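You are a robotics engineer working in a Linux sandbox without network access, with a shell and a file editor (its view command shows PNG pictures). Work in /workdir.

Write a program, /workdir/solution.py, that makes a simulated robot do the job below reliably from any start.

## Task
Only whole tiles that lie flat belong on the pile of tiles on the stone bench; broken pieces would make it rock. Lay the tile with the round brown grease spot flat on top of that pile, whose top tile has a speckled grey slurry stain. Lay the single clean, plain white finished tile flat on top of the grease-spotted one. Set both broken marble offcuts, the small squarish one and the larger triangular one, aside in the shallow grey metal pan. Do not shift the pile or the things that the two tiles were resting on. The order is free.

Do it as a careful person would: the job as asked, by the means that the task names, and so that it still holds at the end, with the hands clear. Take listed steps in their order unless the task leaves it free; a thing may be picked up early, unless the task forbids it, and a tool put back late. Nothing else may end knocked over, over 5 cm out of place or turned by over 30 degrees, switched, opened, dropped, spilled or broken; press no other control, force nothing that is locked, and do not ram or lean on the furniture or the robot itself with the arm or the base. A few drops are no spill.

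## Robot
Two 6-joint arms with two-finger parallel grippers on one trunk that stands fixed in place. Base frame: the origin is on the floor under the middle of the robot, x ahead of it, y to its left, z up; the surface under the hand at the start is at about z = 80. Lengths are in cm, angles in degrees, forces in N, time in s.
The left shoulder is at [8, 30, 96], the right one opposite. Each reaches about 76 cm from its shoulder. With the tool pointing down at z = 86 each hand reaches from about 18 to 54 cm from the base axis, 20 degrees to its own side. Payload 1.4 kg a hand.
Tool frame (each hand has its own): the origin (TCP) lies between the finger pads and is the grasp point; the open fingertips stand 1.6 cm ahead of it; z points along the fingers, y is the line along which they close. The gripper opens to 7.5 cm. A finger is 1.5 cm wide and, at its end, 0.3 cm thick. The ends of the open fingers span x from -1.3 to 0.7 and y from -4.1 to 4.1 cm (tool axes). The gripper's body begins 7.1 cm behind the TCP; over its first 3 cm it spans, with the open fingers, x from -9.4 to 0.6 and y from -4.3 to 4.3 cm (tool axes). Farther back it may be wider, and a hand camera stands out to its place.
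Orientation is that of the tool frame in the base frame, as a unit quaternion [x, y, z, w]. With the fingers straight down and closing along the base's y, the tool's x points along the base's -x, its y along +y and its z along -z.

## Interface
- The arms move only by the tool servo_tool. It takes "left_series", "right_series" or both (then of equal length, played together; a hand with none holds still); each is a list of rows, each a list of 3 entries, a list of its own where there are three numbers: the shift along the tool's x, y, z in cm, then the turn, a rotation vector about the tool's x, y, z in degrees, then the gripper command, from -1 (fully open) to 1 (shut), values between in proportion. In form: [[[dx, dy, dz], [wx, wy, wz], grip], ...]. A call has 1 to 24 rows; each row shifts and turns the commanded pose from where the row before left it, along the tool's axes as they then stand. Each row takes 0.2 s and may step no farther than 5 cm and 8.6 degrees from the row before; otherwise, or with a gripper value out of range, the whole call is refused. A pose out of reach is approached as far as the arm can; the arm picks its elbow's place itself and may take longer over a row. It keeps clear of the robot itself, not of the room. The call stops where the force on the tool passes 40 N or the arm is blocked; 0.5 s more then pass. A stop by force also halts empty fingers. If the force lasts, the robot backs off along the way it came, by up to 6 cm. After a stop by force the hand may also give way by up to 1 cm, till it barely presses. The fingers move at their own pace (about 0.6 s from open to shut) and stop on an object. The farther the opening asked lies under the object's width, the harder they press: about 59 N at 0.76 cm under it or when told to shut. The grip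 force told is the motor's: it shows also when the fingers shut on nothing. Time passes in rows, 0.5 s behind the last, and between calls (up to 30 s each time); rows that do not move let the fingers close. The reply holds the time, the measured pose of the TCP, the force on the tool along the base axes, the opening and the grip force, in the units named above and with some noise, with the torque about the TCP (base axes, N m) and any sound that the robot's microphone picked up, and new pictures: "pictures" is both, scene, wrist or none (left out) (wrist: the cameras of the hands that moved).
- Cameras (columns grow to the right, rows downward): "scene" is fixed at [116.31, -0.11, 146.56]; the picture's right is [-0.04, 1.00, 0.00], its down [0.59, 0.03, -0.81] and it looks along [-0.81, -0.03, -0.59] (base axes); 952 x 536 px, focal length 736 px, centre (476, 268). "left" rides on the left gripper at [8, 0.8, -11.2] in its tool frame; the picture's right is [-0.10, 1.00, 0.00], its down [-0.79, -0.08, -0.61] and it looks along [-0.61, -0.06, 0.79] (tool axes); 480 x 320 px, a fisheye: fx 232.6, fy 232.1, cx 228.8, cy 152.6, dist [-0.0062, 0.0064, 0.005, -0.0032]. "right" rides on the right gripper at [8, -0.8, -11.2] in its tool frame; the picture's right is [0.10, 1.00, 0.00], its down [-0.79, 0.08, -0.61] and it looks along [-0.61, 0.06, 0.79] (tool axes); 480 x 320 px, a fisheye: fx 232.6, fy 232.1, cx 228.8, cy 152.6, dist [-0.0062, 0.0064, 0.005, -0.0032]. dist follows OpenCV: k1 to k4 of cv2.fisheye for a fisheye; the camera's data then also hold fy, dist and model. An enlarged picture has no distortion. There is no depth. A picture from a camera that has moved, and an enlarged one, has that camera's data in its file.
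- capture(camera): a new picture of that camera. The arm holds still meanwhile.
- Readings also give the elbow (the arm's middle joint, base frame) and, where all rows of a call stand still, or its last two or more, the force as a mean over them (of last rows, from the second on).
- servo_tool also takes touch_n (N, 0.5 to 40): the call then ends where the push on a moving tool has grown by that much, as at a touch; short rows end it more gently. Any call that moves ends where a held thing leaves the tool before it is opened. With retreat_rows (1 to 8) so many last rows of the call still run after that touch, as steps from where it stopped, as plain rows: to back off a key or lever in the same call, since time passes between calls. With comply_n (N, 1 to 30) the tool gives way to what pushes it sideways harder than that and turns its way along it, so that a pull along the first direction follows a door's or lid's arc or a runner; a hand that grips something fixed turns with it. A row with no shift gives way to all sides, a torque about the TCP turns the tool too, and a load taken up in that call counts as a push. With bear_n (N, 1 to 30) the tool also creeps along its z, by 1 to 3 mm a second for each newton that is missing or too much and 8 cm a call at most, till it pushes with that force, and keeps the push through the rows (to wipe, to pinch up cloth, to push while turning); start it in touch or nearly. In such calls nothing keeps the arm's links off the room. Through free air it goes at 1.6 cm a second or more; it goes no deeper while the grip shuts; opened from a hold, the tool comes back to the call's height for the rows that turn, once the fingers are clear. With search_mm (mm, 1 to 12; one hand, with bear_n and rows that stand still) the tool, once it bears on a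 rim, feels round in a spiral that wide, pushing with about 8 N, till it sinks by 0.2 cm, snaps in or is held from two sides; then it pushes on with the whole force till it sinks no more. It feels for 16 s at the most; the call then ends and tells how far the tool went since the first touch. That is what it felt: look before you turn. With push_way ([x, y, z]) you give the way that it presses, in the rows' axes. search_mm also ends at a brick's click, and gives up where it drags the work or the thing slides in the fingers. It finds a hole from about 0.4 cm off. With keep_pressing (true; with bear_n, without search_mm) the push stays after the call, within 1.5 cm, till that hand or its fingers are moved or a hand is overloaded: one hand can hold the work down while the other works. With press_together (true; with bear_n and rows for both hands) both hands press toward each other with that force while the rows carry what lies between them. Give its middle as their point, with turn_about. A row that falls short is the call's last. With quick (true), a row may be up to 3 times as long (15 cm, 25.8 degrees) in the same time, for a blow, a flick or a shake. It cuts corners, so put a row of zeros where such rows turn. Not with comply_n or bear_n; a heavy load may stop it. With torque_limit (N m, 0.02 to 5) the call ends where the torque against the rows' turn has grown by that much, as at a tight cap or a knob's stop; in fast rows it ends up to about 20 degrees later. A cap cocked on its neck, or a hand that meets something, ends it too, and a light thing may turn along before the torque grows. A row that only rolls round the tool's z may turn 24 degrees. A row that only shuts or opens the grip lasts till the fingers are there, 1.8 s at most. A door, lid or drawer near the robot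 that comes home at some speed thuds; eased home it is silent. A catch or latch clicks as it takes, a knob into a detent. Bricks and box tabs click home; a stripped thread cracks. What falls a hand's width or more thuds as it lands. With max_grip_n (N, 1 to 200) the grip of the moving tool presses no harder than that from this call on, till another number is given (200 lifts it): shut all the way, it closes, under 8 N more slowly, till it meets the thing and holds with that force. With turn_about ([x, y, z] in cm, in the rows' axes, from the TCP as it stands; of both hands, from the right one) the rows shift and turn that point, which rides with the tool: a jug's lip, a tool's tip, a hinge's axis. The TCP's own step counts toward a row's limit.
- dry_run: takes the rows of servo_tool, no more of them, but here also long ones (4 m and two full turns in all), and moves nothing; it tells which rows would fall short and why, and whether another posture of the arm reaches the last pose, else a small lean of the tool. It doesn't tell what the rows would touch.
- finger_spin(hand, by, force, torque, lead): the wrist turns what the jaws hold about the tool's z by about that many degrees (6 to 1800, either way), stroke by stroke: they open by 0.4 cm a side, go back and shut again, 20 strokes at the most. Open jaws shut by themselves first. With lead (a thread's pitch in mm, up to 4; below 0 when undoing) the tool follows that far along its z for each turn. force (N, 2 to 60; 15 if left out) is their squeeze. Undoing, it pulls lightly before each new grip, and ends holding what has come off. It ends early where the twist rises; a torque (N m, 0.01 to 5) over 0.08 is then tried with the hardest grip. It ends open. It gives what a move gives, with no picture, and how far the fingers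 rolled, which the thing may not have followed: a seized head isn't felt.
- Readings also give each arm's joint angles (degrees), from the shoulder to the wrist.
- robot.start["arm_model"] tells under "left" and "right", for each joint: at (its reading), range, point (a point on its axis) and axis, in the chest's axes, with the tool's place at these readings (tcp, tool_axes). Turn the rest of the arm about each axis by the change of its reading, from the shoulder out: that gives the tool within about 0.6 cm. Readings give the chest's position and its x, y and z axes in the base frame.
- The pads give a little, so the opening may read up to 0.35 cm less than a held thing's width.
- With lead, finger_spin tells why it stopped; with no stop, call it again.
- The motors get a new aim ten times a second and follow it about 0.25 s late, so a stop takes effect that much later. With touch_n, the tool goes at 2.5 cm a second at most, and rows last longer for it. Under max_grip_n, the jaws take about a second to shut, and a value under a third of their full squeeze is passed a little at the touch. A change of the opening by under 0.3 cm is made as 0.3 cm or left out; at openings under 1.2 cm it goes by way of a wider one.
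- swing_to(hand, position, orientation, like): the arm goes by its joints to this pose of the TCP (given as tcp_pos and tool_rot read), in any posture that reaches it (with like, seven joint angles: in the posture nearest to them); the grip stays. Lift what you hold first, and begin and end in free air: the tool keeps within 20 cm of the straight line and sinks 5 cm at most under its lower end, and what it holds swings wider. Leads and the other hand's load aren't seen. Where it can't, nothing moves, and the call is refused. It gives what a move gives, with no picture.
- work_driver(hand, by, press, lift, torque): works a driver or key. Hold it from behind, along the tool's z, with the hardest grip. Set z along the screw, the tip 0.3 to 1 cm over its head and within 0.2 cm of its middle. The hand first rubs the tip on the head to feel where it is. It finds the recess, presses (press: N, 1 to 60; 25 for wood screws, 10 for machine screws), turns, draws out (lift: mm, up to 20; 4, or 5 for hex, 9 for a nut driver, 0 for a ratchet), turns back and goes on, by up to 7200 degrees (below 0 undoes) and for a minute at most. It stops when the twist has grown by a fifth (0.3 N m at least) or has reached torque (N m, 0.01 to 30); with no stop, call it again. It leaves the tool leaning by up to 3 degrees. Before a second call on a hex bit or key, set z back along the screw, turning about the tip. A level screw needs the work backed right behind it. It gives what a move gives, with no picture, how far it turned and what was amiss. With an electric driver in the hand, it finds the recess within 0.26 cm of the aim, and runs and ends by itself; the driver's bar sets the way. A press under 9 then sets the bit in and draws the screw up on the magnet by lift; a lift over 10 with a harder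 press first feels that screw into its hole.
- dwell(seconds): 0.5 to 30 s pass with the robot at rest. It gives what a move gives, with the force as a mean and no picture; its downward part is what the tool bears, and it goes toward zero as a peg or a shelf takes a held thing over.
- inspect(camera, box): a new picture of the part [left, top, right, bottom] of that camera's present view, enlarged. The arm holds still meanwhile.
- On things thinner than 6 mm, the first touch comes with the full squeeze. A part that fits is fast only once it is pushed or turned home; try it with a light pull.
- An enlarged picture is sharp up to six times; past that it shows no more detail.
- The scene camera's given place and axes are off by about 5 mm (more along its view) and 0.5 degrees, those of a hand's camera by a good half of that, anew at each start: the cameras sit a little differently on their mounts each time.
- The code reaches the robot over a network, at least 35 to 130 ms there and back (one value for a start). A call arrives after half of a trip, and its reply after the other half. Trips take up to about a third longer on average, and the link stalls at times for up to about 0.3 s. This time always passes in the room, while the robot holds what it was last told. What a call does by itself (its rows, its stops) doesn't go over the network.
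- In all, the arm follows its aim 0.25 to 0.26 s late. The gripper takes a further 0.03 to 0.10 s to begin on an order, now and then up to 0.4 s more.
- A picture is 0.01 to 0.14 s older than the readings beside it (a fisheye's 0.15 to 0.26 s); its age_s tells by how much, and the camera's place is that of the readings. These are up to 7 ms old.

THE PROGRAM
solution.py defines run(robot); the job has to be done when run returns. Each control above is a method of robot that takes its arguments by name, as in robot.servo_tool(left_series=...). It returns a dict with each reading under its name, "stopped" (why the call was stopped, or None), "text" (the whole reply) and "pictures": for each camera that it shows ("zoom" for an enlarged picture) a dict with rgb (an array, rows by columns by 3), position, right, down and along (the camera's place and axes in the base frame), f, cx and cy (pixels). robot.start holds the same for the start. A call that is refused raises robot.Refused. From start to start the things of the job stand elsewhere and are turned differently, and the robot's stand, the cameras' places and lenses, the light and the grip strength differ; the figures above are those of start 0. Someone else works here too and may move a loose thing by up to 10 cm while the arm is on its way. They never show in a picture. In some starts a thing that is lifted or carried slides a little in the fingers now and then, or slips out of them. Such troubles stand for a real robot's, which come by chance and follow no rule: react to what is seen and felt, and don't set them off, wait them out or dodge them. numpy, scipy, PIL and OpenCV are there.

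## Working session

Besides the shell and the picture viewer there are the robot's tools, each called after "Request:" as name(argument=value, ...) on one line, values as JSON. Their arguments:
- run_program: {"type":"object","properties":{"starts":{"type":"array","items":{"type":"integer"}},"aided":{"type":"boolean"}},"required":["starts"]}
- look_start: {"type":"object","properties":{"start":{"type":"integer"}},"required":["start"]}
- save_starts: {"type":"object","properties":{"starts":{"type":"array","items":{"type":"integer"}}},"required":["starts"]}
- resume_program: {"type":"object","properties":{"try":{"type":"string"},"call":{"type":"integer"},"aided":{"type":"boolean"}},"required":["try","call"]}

Start 0 reads:
t: 0.0
left_tcp_pos: [30.52, 30.17, 88.5]
left_tool_rot: [0.002, 1.0, 0.003, -0.001]
left_contact_force: [0.2, 1.2, -0.6]
left_moment: [0.06, -0.02, -0.01]
left_width: 7.49
left_grip_force: 0.0
left_joint angles: [-0.1, 7.9, 0.0, 118.2, 54.0, 90.4, -0.3]
left_elbow: [11.59, 30.0, 122.2]
right_tcp_pos: [39.89, -29.94, 88.47]
right_tool_rot: [-0.005, 1.0, -0.004, 0.003]
right_contact_force: [0.2, -0.1, -0.4]
right_moment: [-0.04, 0.02, 0.01]
right_width: 7.49
right_grip_force: 0.1
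right_joint angles: [0.3, 26.8, 0.0, 93.2, 59.6, 90.4, -0.3]
right_elbow: [19.88, -29.9, 119.57]
chest position: [-0.01, -0.0, 96.01]
chest axes: [[1.0, 0.0, 0.0], [0.0, 1.0, 0.0], [0.0, 0.0, 1.0]]
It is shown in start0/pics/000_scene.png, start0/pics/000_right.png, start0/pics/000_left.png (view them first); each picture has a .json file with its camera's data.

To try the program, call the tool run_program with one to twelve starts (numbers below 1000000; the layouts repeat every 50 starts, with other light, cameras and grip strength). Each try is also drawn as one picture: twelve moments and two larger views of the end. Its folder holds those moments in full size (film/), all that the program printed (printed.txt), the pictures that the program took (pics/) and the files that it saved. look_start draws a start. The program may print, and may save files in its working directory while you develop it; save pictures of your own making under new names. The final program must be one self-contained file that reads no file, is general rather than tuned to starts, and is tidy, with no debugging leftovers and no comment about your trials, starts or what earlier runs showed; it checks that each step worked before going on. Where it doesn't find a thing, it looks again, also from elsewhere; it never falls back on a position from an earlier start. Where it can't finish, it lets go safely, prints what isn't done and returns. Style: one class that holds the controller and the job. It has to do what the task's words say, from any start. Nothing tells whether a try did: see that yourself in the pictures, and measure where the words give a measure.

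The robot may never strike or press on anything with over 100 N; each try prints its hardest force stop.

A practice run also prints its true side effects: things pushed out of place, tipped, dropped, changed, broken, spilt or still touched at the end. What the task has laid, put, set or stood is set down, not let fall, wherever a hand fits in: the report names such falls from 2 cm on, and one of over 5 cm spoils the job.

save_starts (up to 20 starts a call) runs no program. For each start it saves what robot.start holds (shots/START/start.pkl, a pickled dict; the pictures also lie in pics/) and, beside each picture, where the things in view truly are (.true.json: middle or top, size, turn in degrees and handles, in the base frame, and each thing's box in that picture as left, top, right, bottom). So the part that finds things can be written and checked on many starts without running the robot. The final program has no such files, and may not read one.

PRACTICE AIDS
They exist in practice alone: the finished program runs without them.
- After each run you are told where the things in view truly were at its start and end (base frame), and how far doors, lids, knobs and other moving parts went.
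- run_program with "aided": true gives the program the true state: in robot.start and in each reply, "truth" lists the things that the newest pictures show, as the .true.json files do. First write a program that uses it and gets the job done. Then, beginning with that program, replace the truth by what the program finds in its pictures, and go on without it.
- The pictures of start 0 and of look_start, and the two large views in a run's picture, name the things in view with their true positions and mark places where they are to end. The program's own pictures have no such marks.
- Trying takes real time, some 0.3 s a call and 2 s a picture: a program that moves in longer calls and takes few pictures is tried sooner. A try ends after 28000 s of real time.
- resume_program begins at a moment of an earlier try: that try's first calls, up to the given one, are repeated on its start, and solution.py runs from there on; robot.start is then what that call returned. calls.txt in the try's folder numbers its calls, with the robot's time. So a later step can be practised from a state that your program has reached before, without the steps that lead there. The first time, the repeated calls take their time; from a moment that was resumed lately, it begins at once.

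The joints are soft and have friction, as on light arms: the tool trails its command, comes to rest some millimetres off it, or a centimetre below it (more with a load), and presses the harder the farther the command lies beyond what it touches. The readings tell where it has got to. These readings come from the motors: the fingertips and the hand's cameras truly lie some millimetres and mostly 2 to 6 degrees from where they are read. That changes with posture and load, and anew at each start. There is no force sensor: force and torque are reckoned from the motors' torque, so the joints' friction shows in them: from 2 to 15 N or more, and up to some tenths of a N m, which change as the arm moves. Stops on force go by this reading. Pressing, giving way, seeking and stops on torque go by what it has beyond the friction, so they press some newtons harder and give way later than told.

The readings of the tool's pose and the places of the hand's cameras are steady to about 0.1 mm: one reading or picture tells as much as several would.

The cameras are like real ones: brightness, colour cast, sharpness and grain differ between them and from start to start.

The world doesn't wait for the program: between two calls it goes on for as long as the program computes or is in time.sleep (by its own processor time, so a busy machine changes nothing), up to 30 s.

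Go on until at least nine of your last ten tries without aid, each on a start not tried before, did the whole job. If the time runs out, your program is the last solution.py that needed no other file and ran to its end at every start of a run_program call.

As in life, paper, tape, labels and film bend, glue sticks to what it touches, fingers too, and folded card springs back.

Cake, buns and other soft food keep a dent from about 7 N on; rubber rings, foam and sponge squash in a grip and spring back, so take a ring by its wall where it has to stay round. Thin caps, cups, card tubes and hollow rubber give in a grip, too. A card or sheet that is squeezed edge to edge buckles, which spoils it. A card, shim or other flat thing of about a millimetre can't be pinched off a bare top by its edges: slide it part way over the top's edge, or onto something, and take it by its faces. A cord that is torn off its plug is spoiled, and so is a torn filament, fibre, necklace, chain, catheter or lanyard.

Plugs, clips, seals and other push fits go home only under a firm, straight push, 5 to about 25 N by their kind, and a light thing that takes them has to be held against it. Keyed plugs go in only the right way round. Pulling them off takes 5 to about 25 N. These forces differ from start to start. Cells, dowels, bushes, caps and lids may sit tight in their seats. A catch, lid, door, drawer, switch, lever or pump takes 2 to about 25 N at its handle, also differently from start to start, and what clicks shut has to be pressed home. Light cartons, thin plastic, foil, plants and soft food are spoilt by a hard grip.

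```bash
cd /workdir; ls -laR . | head -50; for f in start0/pics/*.json; do echo $f; cat $f; echo; done; nproc; free -g; python3 -c "import cv2, scipy, numpy, sys; print(cv2.__version__, scipy.__version__, numpy.__version__, sys.version)"
```

```text
.:
total 16
drwxr-xr-x  4 agent agent 4096 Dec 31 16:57 .
drwxr-xr-x 22 root  root  4096 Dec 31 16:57 ..
drwxr-xr-x  2 agent agent 4096 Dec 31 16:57 pics
drwxr-xr-x  3 agent agent 4096 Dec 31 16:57 start0

./pics:
total 8
drwxr-xr-x 2 agent agent 4096 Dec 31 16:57 .
drwxr-xr-x 4 agent agent 4096 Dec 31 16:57 ..

./start0:
total 12
drwxr-xr-x 3 agent agent 4096 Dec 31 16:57 .
drwxr-xr-x 4 agent agent 4096 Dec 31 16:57 ..
drwxr-xr-x 2 agent agent 4096 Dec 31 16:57 pics

./start0/pics:
total 1188
drwxr-xr-x 2 agent agent   4096 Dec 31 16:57 .
drwxr-xr-x 3 agent agent   4096 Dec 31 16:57 ..
-rw-r--r-- 1 agent agent    271 Jan  1  1970 000_left.json
-rw-r--r-- 1 agent agent 211862 Jan  1  1970 000_left.png
-rw-r--r-- 1 agent agent    272 Jan  1  1970 000_right.json
-rw-r--r-- 1 agent agent 224266 Jan  1  1970 000_right.png
-rw-r--r-- 1 agent agent    195 Jan  1  1970 000_scene.json
-rw-r--r-- 1 agent agent 755184 Jan  1  1970 000_scene.png
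start0/pics/000_left.json
{"position": [22.49, 30.87, 99.8], "right": [0.1004, 0.9949, 0.0066], "down": [0.7871, -0.0835, 0.6111], "along": [0.6086, -0.0561, -0.7915], "f": 232.6, "cx": 228.8, "cy": 152.6, "fy": 232.1, "dist": [-0.0062, 0.0064, 0.005, -0.0032], "model": "fisheye", "age_s": 0.192}
start0/pics/000_right.json
{"position": [31.79, -30.7, 99.63], "right": [-0.1082, 0.9941, -0.0072], "down": [0.7815, 0.0896, 0.6174], "along": [0.6144, 0.0611, -0.7866], "f": 232.6, "cx": 228.8, "cy": 152.6, "fy": 232.1, "dist": [-0.0062, 0.0064, 0.005, -0.0032], "model": "fisheye", "age_s": 0.223}
start0/pics/000_scene.json
{"position": [116.31, -0.11, 146.56], "right": [-0.0425, 0.9991, 0.0], "down": [0.587, 0.025, -0.8092], "along": [-0.8085, -0.0344, -0.5875], "f": 736.3, "cx": 476.0, "cy": 268.0, "age_s": 0.053}
2
               total        used        free      shared  buff/cache   available
Mem:               3           0           3           0           0           3
Swap:              0           0           0
4.12.0 1.16.1 2.3.5 3.13.15 (main, Aug  5 2026, 12:25:43) [GCC 15.3.0]
```

View /workdir/start0/pics/000_scene.png

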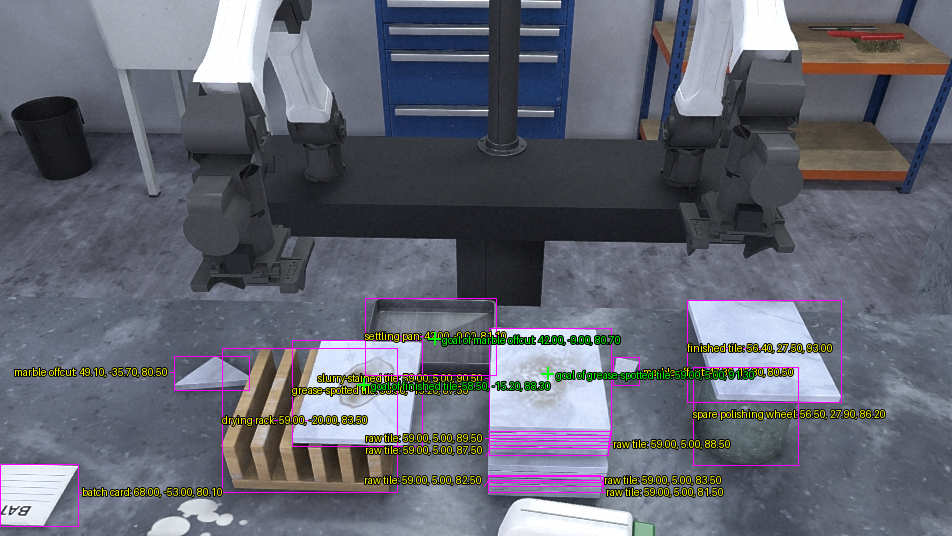

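View /workdir/start0/pics/000_right.png

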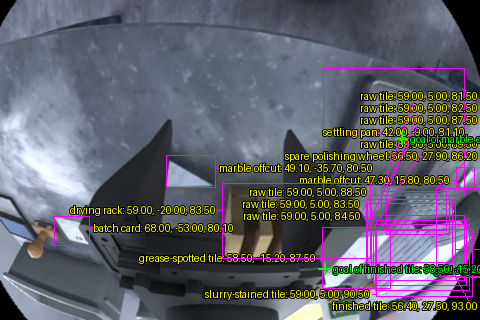

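View /workdir/start0/pics/000_left.png

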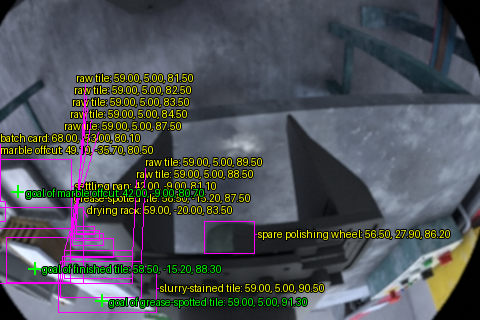

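Request:
save_starts(starts=[0,1,2,3,4,5,6,7,8,9,10,11,12,13,14,15,16,17,18,19])

```text
shots/0: start.pkl, pics/000_scene.true.json, pics/000_right.true.json, pics/000_left.true.json
shots/1: start.pkl, pics/000_scene.true.json, pics/000_right.true.json, pics/000_left.true.json
shots/2: start.pkl, pics/000_scene.true.json, pics/000_right.true.json, pics/000_left.true.json
shots/3: start.pkl, pics/000_scene.true.json, pics/000_right.true.json, pics/000_left.true.json
shots/4: start.pkl, pics/000_scene.true.json, pics/000_right.true.json, pics/000_left.true.json
shots/5: start.pkl, pics/000_scene.true.json, pics/000_right.true.json, pics/000_left.true.json
shots/6: start.pkl, pics/000_scene.true.json, pics/000_right.true.json, pics/000_left.true.json
shots/7: start.pkl, pics/000_scene.true.json, pics/000_right.true.json, pics/000_left.true.json
shots/8: start.pkl, pics/000_scene.true.json, pics/000_right.true.json, pics/000_left.true.json
shots/9: start.pkl, pics/000_scene.true.json, pics/000_right.true.json, pics/000_left.true.json
shots/10: start.pkl, pics/000_scene.true.json, pics/000_right.true.json, pics/000_left.true.json
shots/11: start.pkl, pics/000_scene.true.json, pics/000_right.true.json, pics/000_left.true.json
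shots/12: start.pkl, pics/000_scene.true.json, pics/000_right.true.json, pics/000_left.true.json
shots/13: start.pkl, pics/000_scene.true.json, pics/000_right.true.json, pics/000_left.true.json
shots/14: start.pkl, pics/000_scene.true.json, pics/000_right.true.json, pics/000_left.true.json
shots/15: start.pkl, pics/000_scene.true.json, pics/000_right.true.json, pics/000_left.true.json
shots/16: start.pkl, pics/000_scene.true.json, pics/000_right.true.json, pics/000_left.true.json
shots/17: start.pkl, pics/000_scene.true.json, pics/000_right.true.json, pics/000_left.true.json
shots/18: start.pkl, pics/000_scene.true.json, pics/000_right.true.json, pics/000_left.true.json
shots/19: start.pkl, pics/000_scene.true.json, pics/000_right.true.json, pics/000_left.true.json
```

```bash
cd /workdir; ls -R shots/0; cat shots/0/pics/000_scene.true.json; python3 -c "
import pickle
s=pickle.load(open('shots/0/start.pkl','rb'))
for k,v in s.items():
    if k=='pictures':
        for c,p in v.items(): print(c,{a:(b if a!='rgb' else b.shape) for a,b in p.items()})
    else: print(k,repr(v))
"
```

```text
shots/0:
pics
start.pkl

shots/0/pics:
000_left.json
000_left.png
000_left.true.json
000_right.json
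000_right.png
000_right.true.json
000_scene.json
000_scene.png
000_scene.true.json
{"time_s": 0.0, "things": [{"name": "grease-spotted tile", "centre": [58.5, -15.2, 87.5], "size": [12.0, 15.0, 1.0], "yaw": 90.0, "tilt": 0, "foot_top_z": [87.0, 88.0], "box": [292, 340, 422, 446]}, {"name": "slurry-stained tile", "centre": [59.0, 5.0, 90.5], "size": [12.0, 15.0, 1.0], "yaw": 90.0, "tilt": 0, "foot_top_z": [90.0, 91.0], "box": [489, 328, 611, 435]}, {"name": "finished tile", "centre": [56.4, 27.5, 93.0], "size": [12.0, 15.0, 1.0], "yaw": 90.0, "tilt": 0, "foot_top_z": [92.5, 93.5], "box": [687, 300, 841, 402]}, {"name": "marble offcut", "centre": [47.3, 15.8, 80.5], "size": [4.0, 2.9, 1.0], "yaw": 153.0, "tilt": 0, "foot_top_z": [80.0, 81.0], "box": [613, 357, 639, 385]}, {"name": "settling pan", "centre": [42.0, -9.0, 81.1], "size": [13.0, 17.0, 2.2], "yaw": 180.0, "tilt": 0, "foot_top_z": [80.0, 82.2], "box": [365, 298, 496, 375]}, {"name": "marble offcut", "centre": [49.1, -35.7, 80.5], "size": [9.9, 4.9, 1.0], "yaw": 98.0, "tilt": 0, "foot_top_z": [80.0, 81.0], "box": [174, 356, 249, 390]}, {"name": "drying rack", "centre": [59.0, -20.0, 83.5], "size": [17.0, 15.0, 7.0], "yaw": 90.0, "tilt": 0, "foot_top_z": [80.0, 87.0], "box": [222, 348, 397, 492]}, {"name": "spare polishing wheel", "centre": [56.5, 27.9, 86.2], "size": [10.0, 10.0, 12.5], "yaw": 90.0, "tilt": 0, "foot_top_z": [80.0, 92.5], "box": [693, 367, 798, 465]}, {"name": "batch card", "centre": [68.0, -53.0, 80.1], "size": [12.7, 7.6, 0.2], "yaw": -90.0, "tilt": 0, "foot_top_z": [80.0, 80.2], "box": [0, 464, 78, 526]}, {"name": "raw tile", "centre": [59.0, 5.0, 88.5], "size": [12.0, 15.0, 1.0], "yaw": 90.0, "tilt": 0, "foot_top_z": [88.0, 89.0], "box": [489, 438, 609, 448]}, {"name": "raw tile", "centre": [59.0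, 5.0, 89.5], "size": [12.0, 15.0, 1.0], "yaw": 90.0, "tilt": 0, "foot_top_z": [89.0, 90.0], "box": [489, 431, 610, 441]}, {"name": "raw tile", "centre": [59.0, 5.0, 87.5], "size": [12.0, 15.0, 1.0], "yaw": 90.0, "tilt": 0, "foot_top_z": [87.0, 88.0], "box": [489, 445, 608, 455]}, {"name": "raw tile", "centre": [59.0, 5.0, 84.5], "size": [12.0, 15.0, 1.0], "yaw": 90.0, "tilt": 0, "foot_top_z": [84.0, 85.0]}, {"name": "raw tile", "centre": [59.0, 5.0, 83.5], "size": [12.0, 15.0, 1.0], "yaw": 90.0, "tilt": 0, "foot_top_z": [83.0, 84.0], "box": [488, 475, 600, 480]}, {"name": "raw tile", "centre": [59.0, 5.0, 82.5], "size": [12.0, 15.0, 1.0], "yaw": 90.0, "tilt": 0, "foot_top_z": [82.0, 83.0], "box": [488, 476, 603, 486]}, {"name": "raw tile", "centre": [59.0, 5.0, 81.5], "size": [12.0, 15.0, 1.0], "yaw": 90.0, "tilt": 0, "foot_top_z": [81.0, 82.0], "box": [488, 482, 602, 492]}]}stopped None
text 't: 0.0\nleft_tcp_pos: [30.52, 30.17, 88.5]\nleft_tool_rot: [0.002, 1.0, 0.003, -0.001]\nleft_contact_force: [0.2, 1.2, -0.6]\nleft_moment: [0.06, -0.02, -0.01]\nleft_width: 7.49\nleft_grip_force: 0.0\nleft_joint angles: [-0.1, 7.9, 0.0, 118.2, 54.0, 90.4, -0.3]\nleft_elbow: [11.59, 30.0, 122.2]\nright_tcp_pos: [39.89, -29.94, 88.47]\nright_tool_rot: [-0.005, 1.0, -0.004, 0.003]\nright_contact_force: [0.2, -0.1, -0.4]\nright_moment: [-0.04, 0.02, 0.01]\nright_width: 7.49\nright_grip_force: 0.1\nright_joint angles: [0.3, 26.8, 0.0, 93.2, 59.6, 90.4, -0.3]\nright_elbow: [19.88, -29.9, 119.57]\nchest position: [-0.01, -0.0, 96.01]\nchest axes: [[1.0, 0.0, 0.0], [0.0, 1.0, 0.0], [0.0, 0.0, 1.0]]'
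t 0.0
left_tcp_pos [30.52, 30.17, 88.5]
left_tool_rot [0.002, 1.0, 0.003, -0.001]
left_contact_force [0.2, 1.2, -0.6]
left_moment [0.06, -0.02, -0.01]
left_width 7.49
left_grip_force 0.0
left_joint angles [-0.1, 7.9, 0.0, 118.2, 54.0, 90.4, -0.3]
left_elbow [11.59, 30.0, 122.2]
right_tcp_pos [39.89, -29.94, 88.47]
right_tool_rot [-0.005, 1.0, -0.004, 0.003]
right_contact_force [0.2, -0.1, -0.4]
right_moment [-0.04, 0.02, 0.01]
right_width 7.49
right_grip_force 0.1
right_joint angles [0.3, 26.8, 0.0, 93.2, 59.6, 90.4, -0.3]
right_elbow [19.88, -29.9, 119.57]
chest position [-0.01, -0.0, 96.01]
chest axes [[1.0, 0.0, 0.0], [0.0, 1.0, 0.0], [0.0, 0.0, 1.0]]
scene {'position': array([ 1.1631e+02, -1.1000e-01,  1.4656e+02]), 'right': array([-0.0425,  0.9991,  0.    ]), 'down': array([ 0.587 ,  0.025 , -0.8092]), 'along': array([-0.8085, -0.0344, -0.5875]), 'f': 736.3, 'cx': 476.0, 'cy': 268.0, 'age_s': 0.053, 'rgb': (536, 952, 3)}
right {'position': array([ 31.79, -30.7 ,  99.63]), 'right': array([-0.1082,  0.9941, -0.0072]), 'down': array([0.7815, 0.0896, 0.6174]), 'along': array([ 0.6144,  0.0611, -0.7866]), 'f': 232.6, 'cx': 228.8, 'cy': 152.6, 'fy': 232.1, 'dist': array([-0.0062,  0.0064,  0.005 , -0.0032]), 'model': 'fisheye', 'age_s': 0.223, 'rgb': (320, 480, 3)}
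left {'position': array([22.49, 30.87, 99.8 ]), 'right': array([0.1004, 0.9949, 0.0066]), 'down': array([ 0.7871, -0.0835,  0.6111]), 'along': array([ 0.6086, -0.0561, -0.7915]), 'f': 232.6, 'cx': 228.8, 'cy': 152.6, 'fy': 232.1, 'dist': array([-0.0062,  0.0064,  0.005 , -0.0032]), 'model': 'fisheye', 'age_s': 0.192, 'rgb': (320, 480, 3)}
arm_model {'left': {'at': [-0.1, 7.86, 0.0, 118.25, 53.96, 90.37, -0.3], 'range': [[-148.0, 173.0], [-88.0, 118.0], [0.0, 0.0], [2.0, 175.0], [-88.0, 88.0], [2.0, 178.0], [-118.0, 118.0]], 'point': [[6.0, 30.0, -4.09], [8.0, 30.0, 0.0], [8.0, 30.0, 0.0], [11.61, 30.01, 26.15], [34.94, 30.05, 16.56], [38.88, 30.06, 9.16], [34.93, 30.07, 5.63]], 'axis': [[0.0, 0.0, -1.0], [-0.0017, 1.0, 0.0], [0.0, 0.0, 0.0], [-0.0017, 1.0, 0.0], [-0.0017, 1.0, 0.0], [1.0, 0.0017, -0.0012], [0.0013, -0.0064, 1.0]], 'slides': [False, False, False, False, False, False, False], 'tcp': [30.51, 30.17, -7.46], 'tool_axes': [[-1.0, 0.0034, 0.0013], [0.0034, 1.0, 0.0064], [-0.0013, 0.0064, -1.0]]}, 'right': {'at': [0.32, 26.76, 0.0, 93.22, 59.64, 90.4, -0.27], 'range': [[-148.0, 173.0], [-88.0, 118.0], [0.0, 0.0], [2.0, 175.0], [-88.0, 88.0], [2.0, 178.0], [-118.0, 118.0]], 'point': [[6.0, -30.0, -4.09], [8.0, -29.99, 0.0], [8.0, -29.99, 0.0], [19.89, -29.92, 23.57], [44.11, -29.78, 16.53], [48.11, -29.76, 9.16], [44.18, -29.81, 5.6]], 'axis': [[0.0, 0.0, 1.0], [-0.0057, 1.0, 0.0], [0.0, 0.0, 0.0], [-0.0057, 1.0, 0.0], [-0.0057, 1.0, 0.0], [-1.0, -0.0057, -0.0067], [0.0067, -0.007, -1.0]], 'slides': [False, False, False, False, False, False, False], 'tcp': [39.87, -29.95, -7.53], 'tool_axes': [[-0.9999, -0.0104, -0.0066], [-0.0103, 0.9999, -0.0071], [0.0067, -0.007, -1.0]]}}
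```

Request:
save_starts(starts=[20,21,22,23,24,25,26,27,28,29,30,31,32,33,34,35,36,37,38,39])

```text
shots/20: start.pkl, pics/000_scene.true.json, pics/000_right.true.json, pics/000_left.true.json
shots/21: start.pkl, pics/000_scene.true.json, pics/000_right.true.json, pics/000_left.true.json
shots/22: start.pkl, pics/000_scene.true.json, pics/000_right.true.json, pics/000_left.true.json
shots/23: start.pkl, pics/000_scene.true.json, pics/000_right.true.json, pics/000_left.true.json
shots/24: start.pkl, pics/000_scene.true.json, pics/000_right.true.json, pics/000_left.true.json
shots/25: start.pkl, pics/000_scene.true.json, pics/000_right.true.json, pics/000_left.true.json
shots/26: start.pkl, pics/000_scene.true.json, pics/000_right.true.json, pics/000_left.true.json
shots/27: start.pkl, pics/000_scene.true.json, pics/000_right.true.json, pics/000_left.true.json
shots/28: start.pkl, pics/000_scene.true.json, pics/000_right.true.json, pics/000_left.true.json
shots/29: start.pkl, pics/000_scene.true.json, pics/000_right.true.json, pics/000_left.true.json
shots/30: start.pkl, pics/000_scene.true.json, pics/000_right.true.json, pics/000_left.true.json
shots/31: start.pkl, pics/000_scene.true.json, pics/000_right.true.json, pics/000_left.true.json
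shots/32: start.pkl, pics/000_scene.true.json, pics/000_right.true.json, pics/000_left.true.json
shots/33: start.pkl, pics/000_scene.true.json, pics/000_right.true.json, pics/000_left.true.json
shots/34: start.pkl, pics/000_scene.true.json, pics/000_right.true.json, pics/000_left.true.json
shots/35: start.pkl, pics/000_scene.true.json, pics/000_right.true.json, pics/000_left.true.json
shots/36: start.pkl, pics/000_scene.true.json, pics/000_right.true.json, pics/000_left.true.json
shots/37: start.pkl, pics/000_scene.true.json, pics/000_right.true.json, pics/000_left.true.json
shots/38: start.pkl, pics/000_scene.true.json, pics/000_right.true.json, pics/000_left.true.json
shots/39: start.pkl, pics/000_scene.true.json, pics/000_right.true.json, pics/000_left.true.json
```

```bash
cd /workdir; cat > summ.py <<'E'
import json,pickle,sys
for s in range(40):
    T=json.load(open(f'shots/{s}/pics/000_scene.true.json'))['things']
    st=pickle.load(open(f'shots/{s}/start.pkl','rb'))
    print('---',s,'L',st['left_tcp_pos'],'R',st['right_tcp_pos'],'chest',st['chest position'],'cam',st['pictures']['scene']['position'],st['pictures']['scene']['f'])
    for t in T:
        if t['name']=='raw tile':continue
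        print('   ',t['name'][:14].ljust(14),t['centre'],t['size'],t['yaw'],t['tilt'],t['foot_top_z'])
E
python3 summ.py | head -210
```

```text
--- 0 L [30.52, 30.17, 88.5] R [39.89, -29.94, 88.47] chest [-0.01, -0.0, 96.01] cam [ 1.1631e+02 -1.1000e-01  1.4656e+02] 736.3
    grease-spotted [58.5, -15.2, 87.5] [12.0, 15.0, 1.0] 90.0 0 [87.0, 88.0]
    slurry-stained [59.0, 5.0, 90.5] [12.0, 15.0, 1.0] 90.0 0 [90.0, 91.0]
    finished tile  [56.4, 27.5, 93.0] [12.0, 15.0, 1.0] 90.0 0 [92.5, 93.5]
    marble offcut  [47.3, 15.8, 80.5] [4.0, 2.9, 1.0] 153.0 0 [80.0, 81.0]
    settling pan   [42.0, -9.0, 81.1] [13.0, 17.0, 2.2] 180.0 0 [80.0, 82.2]
    marble offcut  [49.1, -35.7, 80.5] [9.9, 4.9, 1.0] 98.0 0 [80.0, 81.0]
    drying rack    [59.0, -20.0, 83.5] [17.0, 15.0, 7.0] 90.0 0 [80.0, 87.0]
    spare polishin [56.5, 27.9, 86.2] [10.0, 10.0, 12.5] 90.0 0 [80.0, 92.5]
    batch card     [68.0, -53.0, 80.1] [12.7, 7.6, 0.2] -90.0 0 [80.0, 80.2]
--- 1 L [39.78, 29.97, 88.54] R [39.77, -30.27, 88.44] chest [-0.0, -0.01, 96.01] cam [ 90.27  31.58 161.82] 601.0
    grease-spotted [63.5, -10.2, 87.5] [12.0, 15.0, 1.0] 90.0 0 [87.0, 88.0]
    slurry-stained [64.0, 10.0, 90.5] [12.0, 15.0, 1.0] 90.0 0 [90.0, 91.0]
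    finished tile  [61.4, 32.5, 93.0] [12.0, 15.0, 1.0] 90.0 0 [92.5, 93.5]
    marble offcut  [50.1, 19.8, 80.5] [4.0, 2.9, 1.0] -63.0 0 [80.0, 81.0]
    settling pan   [47.0, -4.0, 81.1] [13.0, 17.0, 2.2] 180.0 0 [80.0, 82.2]
    marble offcut  [48.0, -19.4, 80.5] [9.9, 4.9, 1.0] -163.0 0 [80.0, 81.0]
    spare polishin [61.5, 32.9, 86.2] [10.0, 10.0, 12.5] 90.0 0 [80.0, 92.5]
    drying rack    [64.0, -15.0, 83.5] [17.0, 15.0, 7.0] 90.0 0 [80.0, 87.0]
--- 2 L [39.39, 29.9, 89.28] R [39.95, -29.94, 88.47] chest [-0.01, -0.01, 95.99] cam [144.19   0.31 158.82] 736.3
    grease-spotted [58.5, -15.2, 87.5] [12.0, 15.0, 1.0] 90.0 0 [87.0, 88.0]
    slurry-stained [59.0, 5.0, 90.5] [12.0, 15.0, 1.0] 90.0 0 [90.0, 91.0]
    finished tile  [56.4, 27.5, 93.0] [12.0, 15.0, 1.0] 90.0 0 [92.5, 93.5]
    marble offcut  [44.8, 13.4, 80.5] [4.0, 2.9, 1.0] -140.0 0 [80.0, 81.0]
    settling pan   [42.0, -9.0, 81.1] [13.0, 17.0, 2.2] 180.0 0 [80.0, 82.2]
    marble offcut  [40.4, -32.7, 80.5] [9.9, 4.9, 1.0] -31.0 0 [80.0, 81.0]
    spare polishin [56.5, 27.9, 86.2] [10.0, 10.0, 12.5] 90.0 0 [80.0, 92.5]
    drying rack    [59.0, -20.0, 83.5] [17.0, 15.0, 7.0] 90.0 0 [80.0, 87.0]
--- 3 L [30.54, 30.02, 88.52] R [39.74, -30.27, 88.46] chest [-0.01, 0.01, 96.01] cam [ 56.56  59.34 153.26] 650.8
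    grease-spotted [53.5, -15.2, 87.5] [12.0, 15.0, 1.0] 90.0 0 [87.0, 88.0]
    slurry-stained [54.0, 5.0, 90.5] [12.0, 15.0, 1.0] 90.0 0 [90.0, 91.0]
    finished tile  [51.4, 27.5, 93.0] [12.0, 15.0, 1.0] 90.0 0 [92.5, 93.5]
    marble offcut  [38.2, 12.5, 80.5] [4.0, 2.9, 1.0] -141.0 0 [80.0, 81.0]
    settling pan   [35.4, -8.1, 81.1] [13.0, 17.0, 2.2] 166.0 0 [80.0, 82.2]
    marble offcut  [35.8, -33.5, 80.5] [9.9, 4.9, 1.0] 49.0 0 [80.0, 81.0]
    drying rack    [54.0, -20.0, 83.5] [17.0, 15.0, 7.0] 90.0 0 [80.0, 87.0]
    spare polishin [51.5, 27.9, 86.2] [10.0, 10.0, 12.5] 90.0 0 [80.0, 92.5]
    batch card     [63.0, -53.0, 80.1] [12.7, 7.6, 0.2] -90.0 0 [80.0, 80.2]
--- 4 L [30.92, 30.14, 88.71] R [39.81, -30.33, 88.45] chest [0.01, 0.01, 95.99] cam [ 86.09  35.06 154.56] 625.9
    grease-spotted [53.5, -10.2, 87.5] [12.0, 15.0, 1.0] 90.0 0 [87.0, 88.0]
    slurry-stained [54.0, 10.0, 90.5] [12.0, 15.0, 1.0] 90.0 0 [90.0, 91.0]
    finished tile  [51.4, 32.5, 93.0] [12.0, 15.0, 1.0] 90.0 0 [92.5, 93.5]
    marble offcut  [34.8, 12.0, 80.5] [4.0, 2.9, 1.0] -114.0 0 [80.0, 81.0]
    settling pan   [36.4, -2.6, 81.1] [13.0, 17.0, 2.2] -17.0 0 [80.0, 82.2]
    marble offcut  [38.3, -22.3, 80.5] [9.9, 4.9, 1.0] -1.0 0 [80.0, 81.0]
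    spare polishin [51.5, 32.9, 86.2] [10.0, 10.0, 12.5] 90.0 0 [80.0, 92.5]
    drying rack    [54.0, -15.0, 83.5] [17.0, 15.0, 7.0] 90.0 0 [80.0, 87.0]
    batch card     [63.0, -48.0, 80.1] [12.7, 7.6, 0.2] -90.0 0 [80.0, 80.2]
--- 5 L [39.57, 29.88, 88.68] R [39.78, -29.96, 88.44] chest [-0.0, -0.0, 96.0] cam [ 96.74 -46.52 142.98] 709.3
    grease-spotted [58.5, -10.2, 87.5] [12.0, 15.0, 1.0] 90.0 0 [87.0, 88.0]
    slurry-stained [59.0, 10.0, 90.5] [12.0, 15.0, 1.0] 90.0 0 [90.0, 91.0]
    finished tile  [56.4, 32.5, 93.0] [12.0, 15.0, 1.0] 90.0 0 [92.5, 93.5]
    marble offcut  [41.1, 16.8, 80.5] [4.0, 2.9, 1.0] -154.0 0 [80.0, 81.0]
    settling pan   [42.0, -4.0, 81.1] [13.0, 17.0, 2.2] 180.0 0 [80.0, 82.2]
    marble offcut  [43.2, -29.8, 80.5] [9.9, 4.9, 1.0] 39.0 0 [80.0, 81.0]
    spare polishin [56.5, 32.9, 86.2] [10.0, 10.0, 12.5] 90.0 0 [80.0, 92.5]
    drying rack    [59.0, -15.0, 83.5] [17.0, 15.0, 7.0] 90.0 0 [80.0, 87.0]
--- 6 L [30.5, 30.2, 88.46] R [39.81, -29.91, 88.44] chest [0.01, -0.0, 96.0] cam [ 18.81  77.86 180.92] 736.3
    grease-spotted [58.5, -20.2, 87.5] [12.0, 15.0, 1.0] 90.0 0 [87.0, 88.0]
    slurry-stained [59.0, 0.0, 90.5] [12.0, 15.0, 1.0] 90.0 0 [90.0, 91.0]
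    finished tile  [56.4, 22.5, 93.0] [12.0, 15.0, 1.0] 90.0 0 [92.5, 93.5]
    marble offcut  [45.3, 0.7, 80.5] [4.0, 2.9, 1.0] 107.0 0 [80.0, 81.0]
    settling pan   [41.4, -15.4, 81.1] [13.0, 17.0, 2.2] 170.0 0 [80.0, 82.2]
    marble offcut  [40.3, -34.0, 80.5] [9.9, 4.9, 1.0] -94.0 0 [80.0, 81.0]
    drying rack    [59.0, -25.0, 83.5] [17.0, 15.0, 7.0] 90.0 0 [80.0, 87.0]
    spare polishin [56.5, 22.9, 86.2] [10.0, 10.0, 12.5] 90.0 0 [80.0, 92.5]
--- 7 L [30.54, 30.23, 88.48] R [39.86, -30.3, 88.46] chest [0.0, 0.01, 96.0] cam [119.94 -52.52 175.58] 736.3
    grease-spotted [58.5, -15.2, 87.5] [12.0, 15.0, 1.0] 90.0 0 [87.0, 88.0]
    slurry-stained [59.0, 5.0, 90.5] [12.0, 15.0, 1.0] 90.0 0 [90.0, 91.0]
    finished tile  [56.4, 27.5, 93.0] [12.0, 15.0, 1.0] 90.0 0 [92.5, 93.5]
    marble offcut  [45.1, -3.6, 80.5] [4.0, 2.9, 1.0] 164.0 0 [80.0, 81.0]
    settling pan   [41.8, -17.2, 81.1] [13.0, 17.0, 2.2] 171.0 0 [80.0, 82.2]
    marble offcut  [39.4, -35.2, 80.5] [9.9, 4.9, 1.0] 50.0 0 [80.0, 81.0]
    drying rack    [59.0, -20.0, 83.5] [17.0, 15.0, 7.0] 90.0 0 [80.0, 87.0]
    spare polishin [56.5, 27.9, 86.2] [10.0, 10.0, 12.5] 90.0 0 [80.0, 92.5]
    batch card     [68.0, -53.0, 80.1] [12.7, 7.6, 0.2] -90.0 0 [80.0, 80.2]
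--- 8 L [30.6, 30.22, 88.47] R [39.6, -30.28, 88.47] chest [-0.0, 0.0, 95.99] cam [104.49 -26.36 197.16] 736.3
    grease-spotted [53.5, -15.2, 87.5] [12.0, 15.0, 1.0] 90.0 0 [87.0, 88.0]
    slurry-stained [54.0, 5.0, 90.5] [12.0, 15.0, 1.0] 90.0 0 [90.0, 91.0]
    finished tile  [51.4, 27.5, 93.0] [12.0, 15.0, 1.0] 90.0 0 [92.5, 93.5]
    marble offcut  [33.4, 9.1, 80.5] [4.0, 2.9, 1.0] -152.0 0 [80.0, 81.0]
    settling pan   [36.0, -20.3, 81.1] [13.0, 17.0, 2.2] 168.0 0 [80.0, 82.2]
    marble offcut  [38.1, -38.8, 80.5] [9.9, 4.9, 1.0] -89.0 0 [80.0, 81.0]
    drying rack    [54.0, -20.0, 83.5] [17.0, 15.0, 7.0] 90.0 0 [80.0, 87.0]
    spare polishin [51.5, 27.9, 86.2] [10.0, 10.0, 12.5] 90.0 0 [80.0, 92.5]
    batch card     [63.0, -53.0, 80.1] [12.7, 7.6, 0.2] -90.0 0 [80.0, 80.2]
--- 9 L [30.78, 29.89, 88.5] R [39.72, -30.33, 88.45] chest [-0.0, 0.01, 95.99] cam [113.73  10.76 187.14] 736.3
    grease-spotted [53.5, -10.2, 87.5] [12.0, 15.0, 1.0] 90.0 0 [87.0, 88.0]
    slurry-stained [54.0, 10.0, 90.5] [12.0, 15.0, 1.0] 90.0 0 [90.0, 91.0]
    finished tile  [51.4, 32.5, 93.0] [12.0, 15.0, 1.0] 90.0 0 [92.5, 93.5]
    marble offcut  [32.1, 21.6, 80.5] [4.0, 2.9, 1.0] -42.0 0 [80.0, 81.0]
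    settling pan   [34.3, -3.8, 81.1] [13.0, 17.0, 2.2] 176.0 0 [80.0, 82.2]
    marble offcut  [38.9, -24.9, 80.5] [9.9, 4.9, 1.0] -141.0 0 [80.0, 81.0]
    spare polishin [51.5, 32.9, 86.2] [10.0, 10.0, 12.5] 90.0 0 [80.0, 92.5]
    drying rack    [54.0, -15.0, 83.5] [17.0, 15.0, 7.0] 90.0 0 [80.0, 87.0]
    batch card     [63.0, -48.0, 80.1] [12.7, 7.6, 0.2] -90.0 0 [80.0, 80.2]
--- 10 L [39.53, 30.14, 88.87] R [39.72, -29.94, 88.46] chest [-0.0, 0.0, 96.02] cam [102.94 -54.23 186.68] 736.3
    grease-spotted [58.5, -10.2, 87.5] [12.0, 15.0, 1.0] 90.0 0 [87.0, 88.0]
    slurry-stained [59.0, 10.0, 90.5] [12.0, 15.0, 1.0] 90.0 0 [90.0, 91.0]
    finished tile  [56.4, 32.5, 93.0] [12.0, 15.0, 1.0] 90.0 0 [92.5, 93.5]
    marble offcut  [35.5, 11.8, 80.5] [4.0, 2.9, 1.0] -115.0 0 [80.0, 81.0]
    settling pan   [40.3, -3.1, 81.1] [13.0, 17.0, 2.2] -6.0 0 [80.0, 82.2]
    marble offcut  [51.1, -29.1, 80.5] [9.9, 4.9, 1.0] 13.0 0 [80.0, 81.0]
    spare polishin [56.5, 32.9, 86.2] [10.0, 10.0, 12.5] 90.0 0 [80.0, 92.5]
    drying rack    [59.0, -15.0, 83.5] [17.0, 15.0, 7.0] 90.0 0 [80.0, 87.0]
--- 11 L [30.56, 30.21, 88.47] R [39.5, -30.31, 88.47] chest [0.01, 0.02, 96.01] cam [126.38  40.55 168.56] 736.3
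    grease-spotted [58.5, -15.2, 87.5] [12.0, 15.0, 1.0] 90.0 0 [87.0, 88.0]
    slurry-stained [59.0, 5.0, 90.5] [12.0, 15.0, 1.0] 90.0 0 [90.0, 91.0]
    finished tile  [56.4, 27.5, 93.0] [12.0, 15.0, 1.0] 90.0 0 [92.5, 93.5]
    marble offcut  [37.0, 6.3, 80.5] [4.0, 2.9, 1.0] 37.0 0 [80.0, 81.0]
    settling pan   [41.6, -6.9, 81.1] [13.0, 17.0, 2.2] 0.0 0 [80.0, 82.2]
    marble offcut  [42.5, -30.6, 80.5] [9.9, 4.9, 1.0] -23.0 0 [80.0, 81.0]
    drying rack    [59.0, -20.0, 83.5] [17.0, 15.0, 7.0] 90.0 0 [80.0, 87.0]
    spare polishin [56.5, 27.9, 86.2] [10.0, 10.0, 12.5] 90.0 0 [80.0, 92.5]
    batch card     [68.0, -53.0, 80.1] [12.7, 7.6, 0.2] -90.0 0 [80.0, 80.2]
--- 12 L [30.64, 30.02, 88.47] R [39.36, -30.07, 88.43] chest [0.01, 0.0, 95.99] cam [ 60.88  59.78 149.48] 631.0
    grease-spotted [53.5, -15.2, 87.5] [12.0, 15.0, 1.0] 90.0 0 [87.0, 88.0]
    slurry-stained [54.0, 5.0, 90.5] [12.0, 15.0, 1.0] 90.0 0 [90.0, 91.0]
    finished tile  [51.4, 27.5, 93.0] [12.0, 15.0, 1.0] 90.0 0 [92.5, 93.5]
    marble offcut  [41.9, 4.7, 80.5] [4.0, 2.9, 1.0] -68.0 0 [80.0, 81.0]
    settling pan   [37.0, -9.0, 81.1] [13.0, 17.0, 2.2] 180.0 0 [80.0, 82.2]
    marble offcut  [32.0, -23.9, 80.5] [9.9, 4.9, 1.0] -86.0 0 [80.0, 81.0]
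    drying rack    [54.0, -20.0, 83.5] [17.0, 15.0, 7.0] 90.0 0 [80.0, 87.0]
    spare polishin [51.5, 27.9, 86.2] [10.0, 10.0, 12.5] 90.0 0 [80.0, 92.5]
    batch card     [63.0, -53.0, 80.1] [12.7, 7.6, 0.2] -90.0 0 [80.0, 80.2]
--- 13 L [30.26, 30.27, 88.98] R [39.76, -30.32, 88.46] chest [-0.0, -0.01, 96.01] cam [ 45.32  50.37 164.35] 629.8
    grease-spotted [53.5, -15.2, 87.5] [12.0, 15.0, 1.0] 90.0 0 [87.0, 88.0]
    slurry-stained [54.0, 5.0, 90.5] [12.0, 15.0, 1.0] 90.0 0 [90.0, 91.0]
    finished tile  [51.4, 27.5, 93.0] [12.0, 15.0, 1.0] 90.0 0 [92.5, 93.5]
    marble offcut  [38.9, 4.4, 80.5] [4.0, 2.9, 1.0] -103.0 0 [80.0, 81.0]
    settling pan   [37.0, -9.0, 81.1] [13.0, 17.0, 2.2] 180.0 0 [80.0, 82.2]
    marble offcut  [36.6, -32.0, 80.5] [9.9, 4.9, 1.0] 48.0 0 [80.0, 81.0]
    drying rack    [54.0, -20.0, 83.5] [17.0, 15.0, 7.0] 90.0 0 [80.0, 87.0]
    spare polishin [51.5, 27.9, 86.2] [10.0, 10.0, 12.5] 90.0 0 [80.0, 92.5]
    batch card     [63.0, -53.0, 80.1] [12.7, 7.6, 0.2] -90.0 0 [80.0, 80.2]
--- 14 L [30.65, 30.21, 88.48] R [39.72, -30.25, 88.46] chest [-0.0, -0.02, 96.01] cam [ -1.32 -39.32 165.4 ] 538.2
    grease-spotted [58.5, -15.2, 87.5] [12.0, 15.0, 1.0] 90.0 0 [87.0, 88.0]
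    slurry-stained [59.0, 5.0, 90.5] [12.0, 15.0, 1.0] 90.0 0 [90.0, 91.0]
    finished tile  [56.4, 27.5, 93.0] [12.0, 15.0, 1.0] 90.0 0 [92.5, 93.5]
    marble offcut  [51.2, 15.4, 80.5] [4.0, 2.9, 1.0] 156.0 0 [80.0, 81.0]
    settling pan   [42.8, -7.2, 81.1] [13.0, 17.0, 2.2] 0.0 0 [80.0, 82.2]
    marble offcut  [37.9, -36.8, 80.5] [9.9, 4.9, 1.0] -163.0 0 [80.0, 81.0]
    drying rack    [59.0, -20.0, 83.5] [17.0, 15.0, 7.0] 90.0 0 [80.0, 87.0]
    spare polishin [56.5, 27.9, 86.2] [10.0, 10.0, 12.5] 90.0 0 [80.0, 92.5]
    batch card     [68.0, -53.0, 80.1] [12.7, 7.6, 0.2] -90.0 0 [80.0, 80.2]
--- 15 L [30.58, 30.18, 88.5] R [39.73, -29.95, 88.43] chest [-0.03, 0.02, 95.99] cam [ 57.84  52.25 161.41] 578.3
    grease-spotted [58.5, -15.2, 87.5] [12.0, 15.0, 1.0] 90.0 0 [87.0, 88.0]
    slurry-stained [59.0, 5.0, 90.5] [12.0, 15.0, 1.0] 90.0 0 [90.0, 91.0]
    finished tile  [56.4, 27.5, 93.0] [12.0, 15.0, 1.0] 90.0 0 [92.5, 93.5]
    marble offcut  [35.4, 5.6, 80.5] [4.0, 2.9, 1.0] -76.0 0 [80.0, 81.0]
    settling pan   [42.0, -9.0, 81.1] [13.0, 17.0, 2.2] 180.0 0 [80.0, 82.2]
    marble offcut  [35.9, -25.8, 80.5] [9.9, 4.9, 1.0] -91.0 0 [80.0, 81.0]
    drying rack    [59.0, -20.0, 83.5] [17.0, 15.0, 7.0] 90.0 0 [80.0, 87.0]
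    spare polishin [56.5, 27.9, 86.2] [10.0, 10.0, 12.5] 90.0 0 [80.0, 92.5]
    batch card     [68.0, -53.0, 80.1] [12.7, 7.6, 0.2] -90.0 0 [80.0, 80.2]
--- 16 L [39.91, 30.28, 88.55] R [39.7, -30.32, 88.46] chest [0.01, 0.01, 96.01] cam [ 90.14  37.51 155.94] 658.8
    grease-spotted [63.5, -20.2, 87.5] [12.0, 15.0, 1.0] 90.0 0 [87.0, 88.0]
    slurry-stained [64.0, 0.0, 90.5] [12.0, 15.0, 1.0] 90.0 0 [90.0, 91.0]
    finished tile  [61.4, 22.5, 93.0] [12.0, 15.0, 1.0] 90.0 0 [92.5, 93.5]
    marble offcut  [45.1, 5.1, 80.5] [4.0, 2.9, 1.0] 123.0 0 [80.0, 81.0]
    settling pan   [47.0, -14.0, 81.1] [13.0, 17.0, 2.2] 180.0 0 [80.0, 82.2]
    marble offcut  [47.0, -31.7, 80.5] [9.9, 4.9, 1.0] 128.0 0 [80.0, 81.0]
    spare polishin [61.5, 22.9, 86.2] [10.0, 10.0, 12.5] 90.0 0 [80.0, 92.5]
    drying rack    [64.0, -25.0, 83.5] [17.0, 15.0, 7.0] 90.0 0 [80.0, 87.0]
--- 17 L [30.67, 30.24, 88.53] R [39.75, -30.07, 88.46] chest [0.01, -0.02, 95.99] cam [ 49.66  73.92 145.35] 671.2
    grease-spotted [58.5, -10.2, 87.5] [12.0, 15.0, 1.0] 90.0 0 [87.0, 88.0]
    slurry-stained [59.0, 10.0, 90.5] [12.0, 15.0, 1.0] 90.0 0 [90.0, 91.0]
    finished tile  [56.4, 32.5, 93.0] [12.0, 15.0, 1.0] 90.0 0 [92.5, 93.5]
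    marble offcut  [43.7, 12.2, 80.5] [4.0, 2.9, 1.0] -77.0 0 [80.0, 81.0]
    settling pan   [40.7, -0.4, 81.1] [13.0, 17.0, 2.2] -80.0 0 [80.0, 82.2]
    marble offcut  [43.5, -33.9, 80.5] [9.9, 4.9, 1.0] -175.0 0 [80.0, 81.0]
    drying rack    [59.0, -15.0, 83.5] [17.0, 15.0, 7.0] 90.0 0 [80.0, 87.0]
    spare polishin [56.5, 32.9, 86.2] [10.0, 10.0, 12.5] 90.0 0 [80.0, 92.5]
    batch card     [68.0, -48.0, 80.1] [12.7, 7.6, 0.2] -90.0 0 [80.0, 80.2]
--- 18 L [30.57, 29.8, 88.47] R [39.79, -29.96, 88.42] chest [0.0, -0.01, 96.0] cam [133.6   33.17 166.45] 736.3
    grease-spotted [58.5, -20.2, 87.5] [12.0, 15.0, 1.0] 90.0 0 [87.0, 88.0]
    slurry-stained [59.0, 0.0, 90.5] [12.0, 15.0, 1.0] 90.0 0 [90.0, 91.0]
    finished tile  [56.4, 22.5, 93.0] [12.0, 15.0, 1.0] 90.0 0 [92.5, 93.5]
    marble offcut  [51.5, 10.2, 80.5] [4.0, 2.9, 1.0] 69.0 0 [80.0, 81.0]
    settling pan   [41.0, -11.1, 81.1] [13.0, 17.0, 2.2] -10.0 0 [80.0, 82.2]
    marble offcut  [44.2, -38.4, 80.5] [9.9, 4.9, 1.0] -177.0 0 [80.0, 81.0]
    drying rack    [59.0, -25.0, 83.5] [17.0, 15.0, 7.0] 90.0 0 [80.0, 87.0]
    spare polishin [56.5, 22.9, 86.2] [10.0, 10.0, 12.5] 90.0 0 [80.0, 92.5]
--- 19 L [30.5, 29.78, 88.44] R [39.69, -29.99, 88.44] chest [0.0, 0.0, 96.01] cam [ 97.65  -0.66 162.51] 695.5
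    grease-spotted [58.5, -10.2, 87.5] [12.0, 15.0, 1.0] 90.0 0 [87.0, 88.0]
    slurry-stained [59.0, 10.0, 90.5] [12.0, 15.0, 1.0] 90.0 0 [90.0, 91.0]
    finished tile  [56.4, 32.5, 93.0] [12.0, 15.0, 1.0] 90.0 0 [92.5, 93.5]
    marble offcut  [38.6, 23.5, 80.5] [4.0, 2.9, 1.0] 28.0 0 [80.0, 81.0]
    settling pan   [40.1, 8.4, 81.1] [13.0, 17.0, 2.2] 89.0 0 [80.0, 82.2]
    marble offcut  [38.9, -25.0, 80.5] [9.9, 4.9, 1.0] 90.0 0 [80.0, 81.0]
    drying rack    [59.0, -15.0, 83.5] [17.0, 15.0, 7.0] 90.0 0 [80.0, 87.0]
    spare polishin [56.5, 32.9, 86.2] [10.0, 10.0, 12.5] 90.0 0 [80.0, 92.5]
    batch card     [68.0, -48.0, 80.1] [12.7, 7.6, 0.2] -90.0 0 [80.0, 80.2]
--- 20 L [30.51, 30.26, 88.53] R [39.86, -30.26, 88.48] chest [0.01, 0.0, 96.02] cam [ 45.59  57.19 162.87] 544.6
    grease-spotted [53.5, -10.2, 87.5] [12.0, 15.0, 1.0] 90.0 0 [87.0, 88.0]
    slurry-stained [54.0, 10.0, 90.5] [12.0, 15.0, 1.0] 90.0 0 [90.0, 91.0]
    finished tile  [51.4, 32.5, 93.0] [12.0, 15.0, 1.0] 90.0 0 [92.5, 93.5]
    marble offcut  [38.2, 10.6, 80.5] [4.0, 2.9, 1.0] -159.0 0 [80.0, 81.0]
    settling pan   [37.0, -4.0, 81.1] [13.0, 17.0, 2.2] 180.0 0 [80.0, 82.2]
    marble offcut  [38.7, -27.3, 80.5] [9.9, 4.9, 1.0] -83.0 0 [80.0, 81.0]
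    spare polishin [51.5, 32.9, 86.2] [10.0, 10.0, 12.5] 90.0 0 [80.0, 92.5]
    drying rack    [54.0, -15.0, 83.5] [17.0, 15.0, 7.0] 90.0 0 [80.0, 87.0]
    batch card     [63.0, -48.0, 80.1] [12.7, 7.6, 0.2] -90.0 0 [80.0, 80.2]
--- 21 L [30.66, 30.27, 88.53] R [39.74, -30.29, 88.47] chest [0.0, 0.02, 96.0] cam [ 66.63 -55.37 163.31] 598.3
    grease-spotted [53.5, -15.2, 87.5] [12.0, 15.0, 1.0] 90.0 0 [87.0, 88.0]
    slurry-stained [54.0, 5.0, 90.5] [12.0, 15.0, 1.0] 90.0 0 [90.0, 91.0]
    finished tile  [51.4, 27.5, 93.0] [12.0, 15.0, 1.0] 90.0 0 [92.5, 93.5]
    marble offcut  [38.6, 6.5, 80.5] [4.0, 2.9, 1.0] -13.0 0 [80.0, 81.0]
    settling pan   [37.0, -9.0, 81.1] [13.0, 17.0, 2.2] 180.0 0 [80.0, 82.2]
    marble offcut  [39.1, -37.5, 80.5] [9.9, 4.9, 1.0] 124.0 0 [80.0, 81.0]
```

```bash
cd /workdir; mkdir -p v; cat > mont.py <<'E'
import pickle,sys,numpy as np,cv2
def mont(ss,out,cam='scene',cols=2):
    ims=[]
    for s in ss:
        st=pickle.load(open(f'shots/{s}/start.pkl','rb'))
        im=st['pictures'][cam]['rgb'][:,:,::-1].copy()
        cv2.putText(im,str(s),(10,30),0,1,(0,255,255),2)
        ims.append(im)
    rows=[np.hstack(ims[i:i+cols]) for i in range(0,len(ims),cols)]
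    cv2.imwrite(out,np.vstack(rows))
if __name__=='__main__':
  for k in range(0,40,6):
    ss=list(range(k,min(k+6,40)))
    mont(ss,f'v/m{k}.png')
E
python3 mont.py
```

```text
(no output)
```

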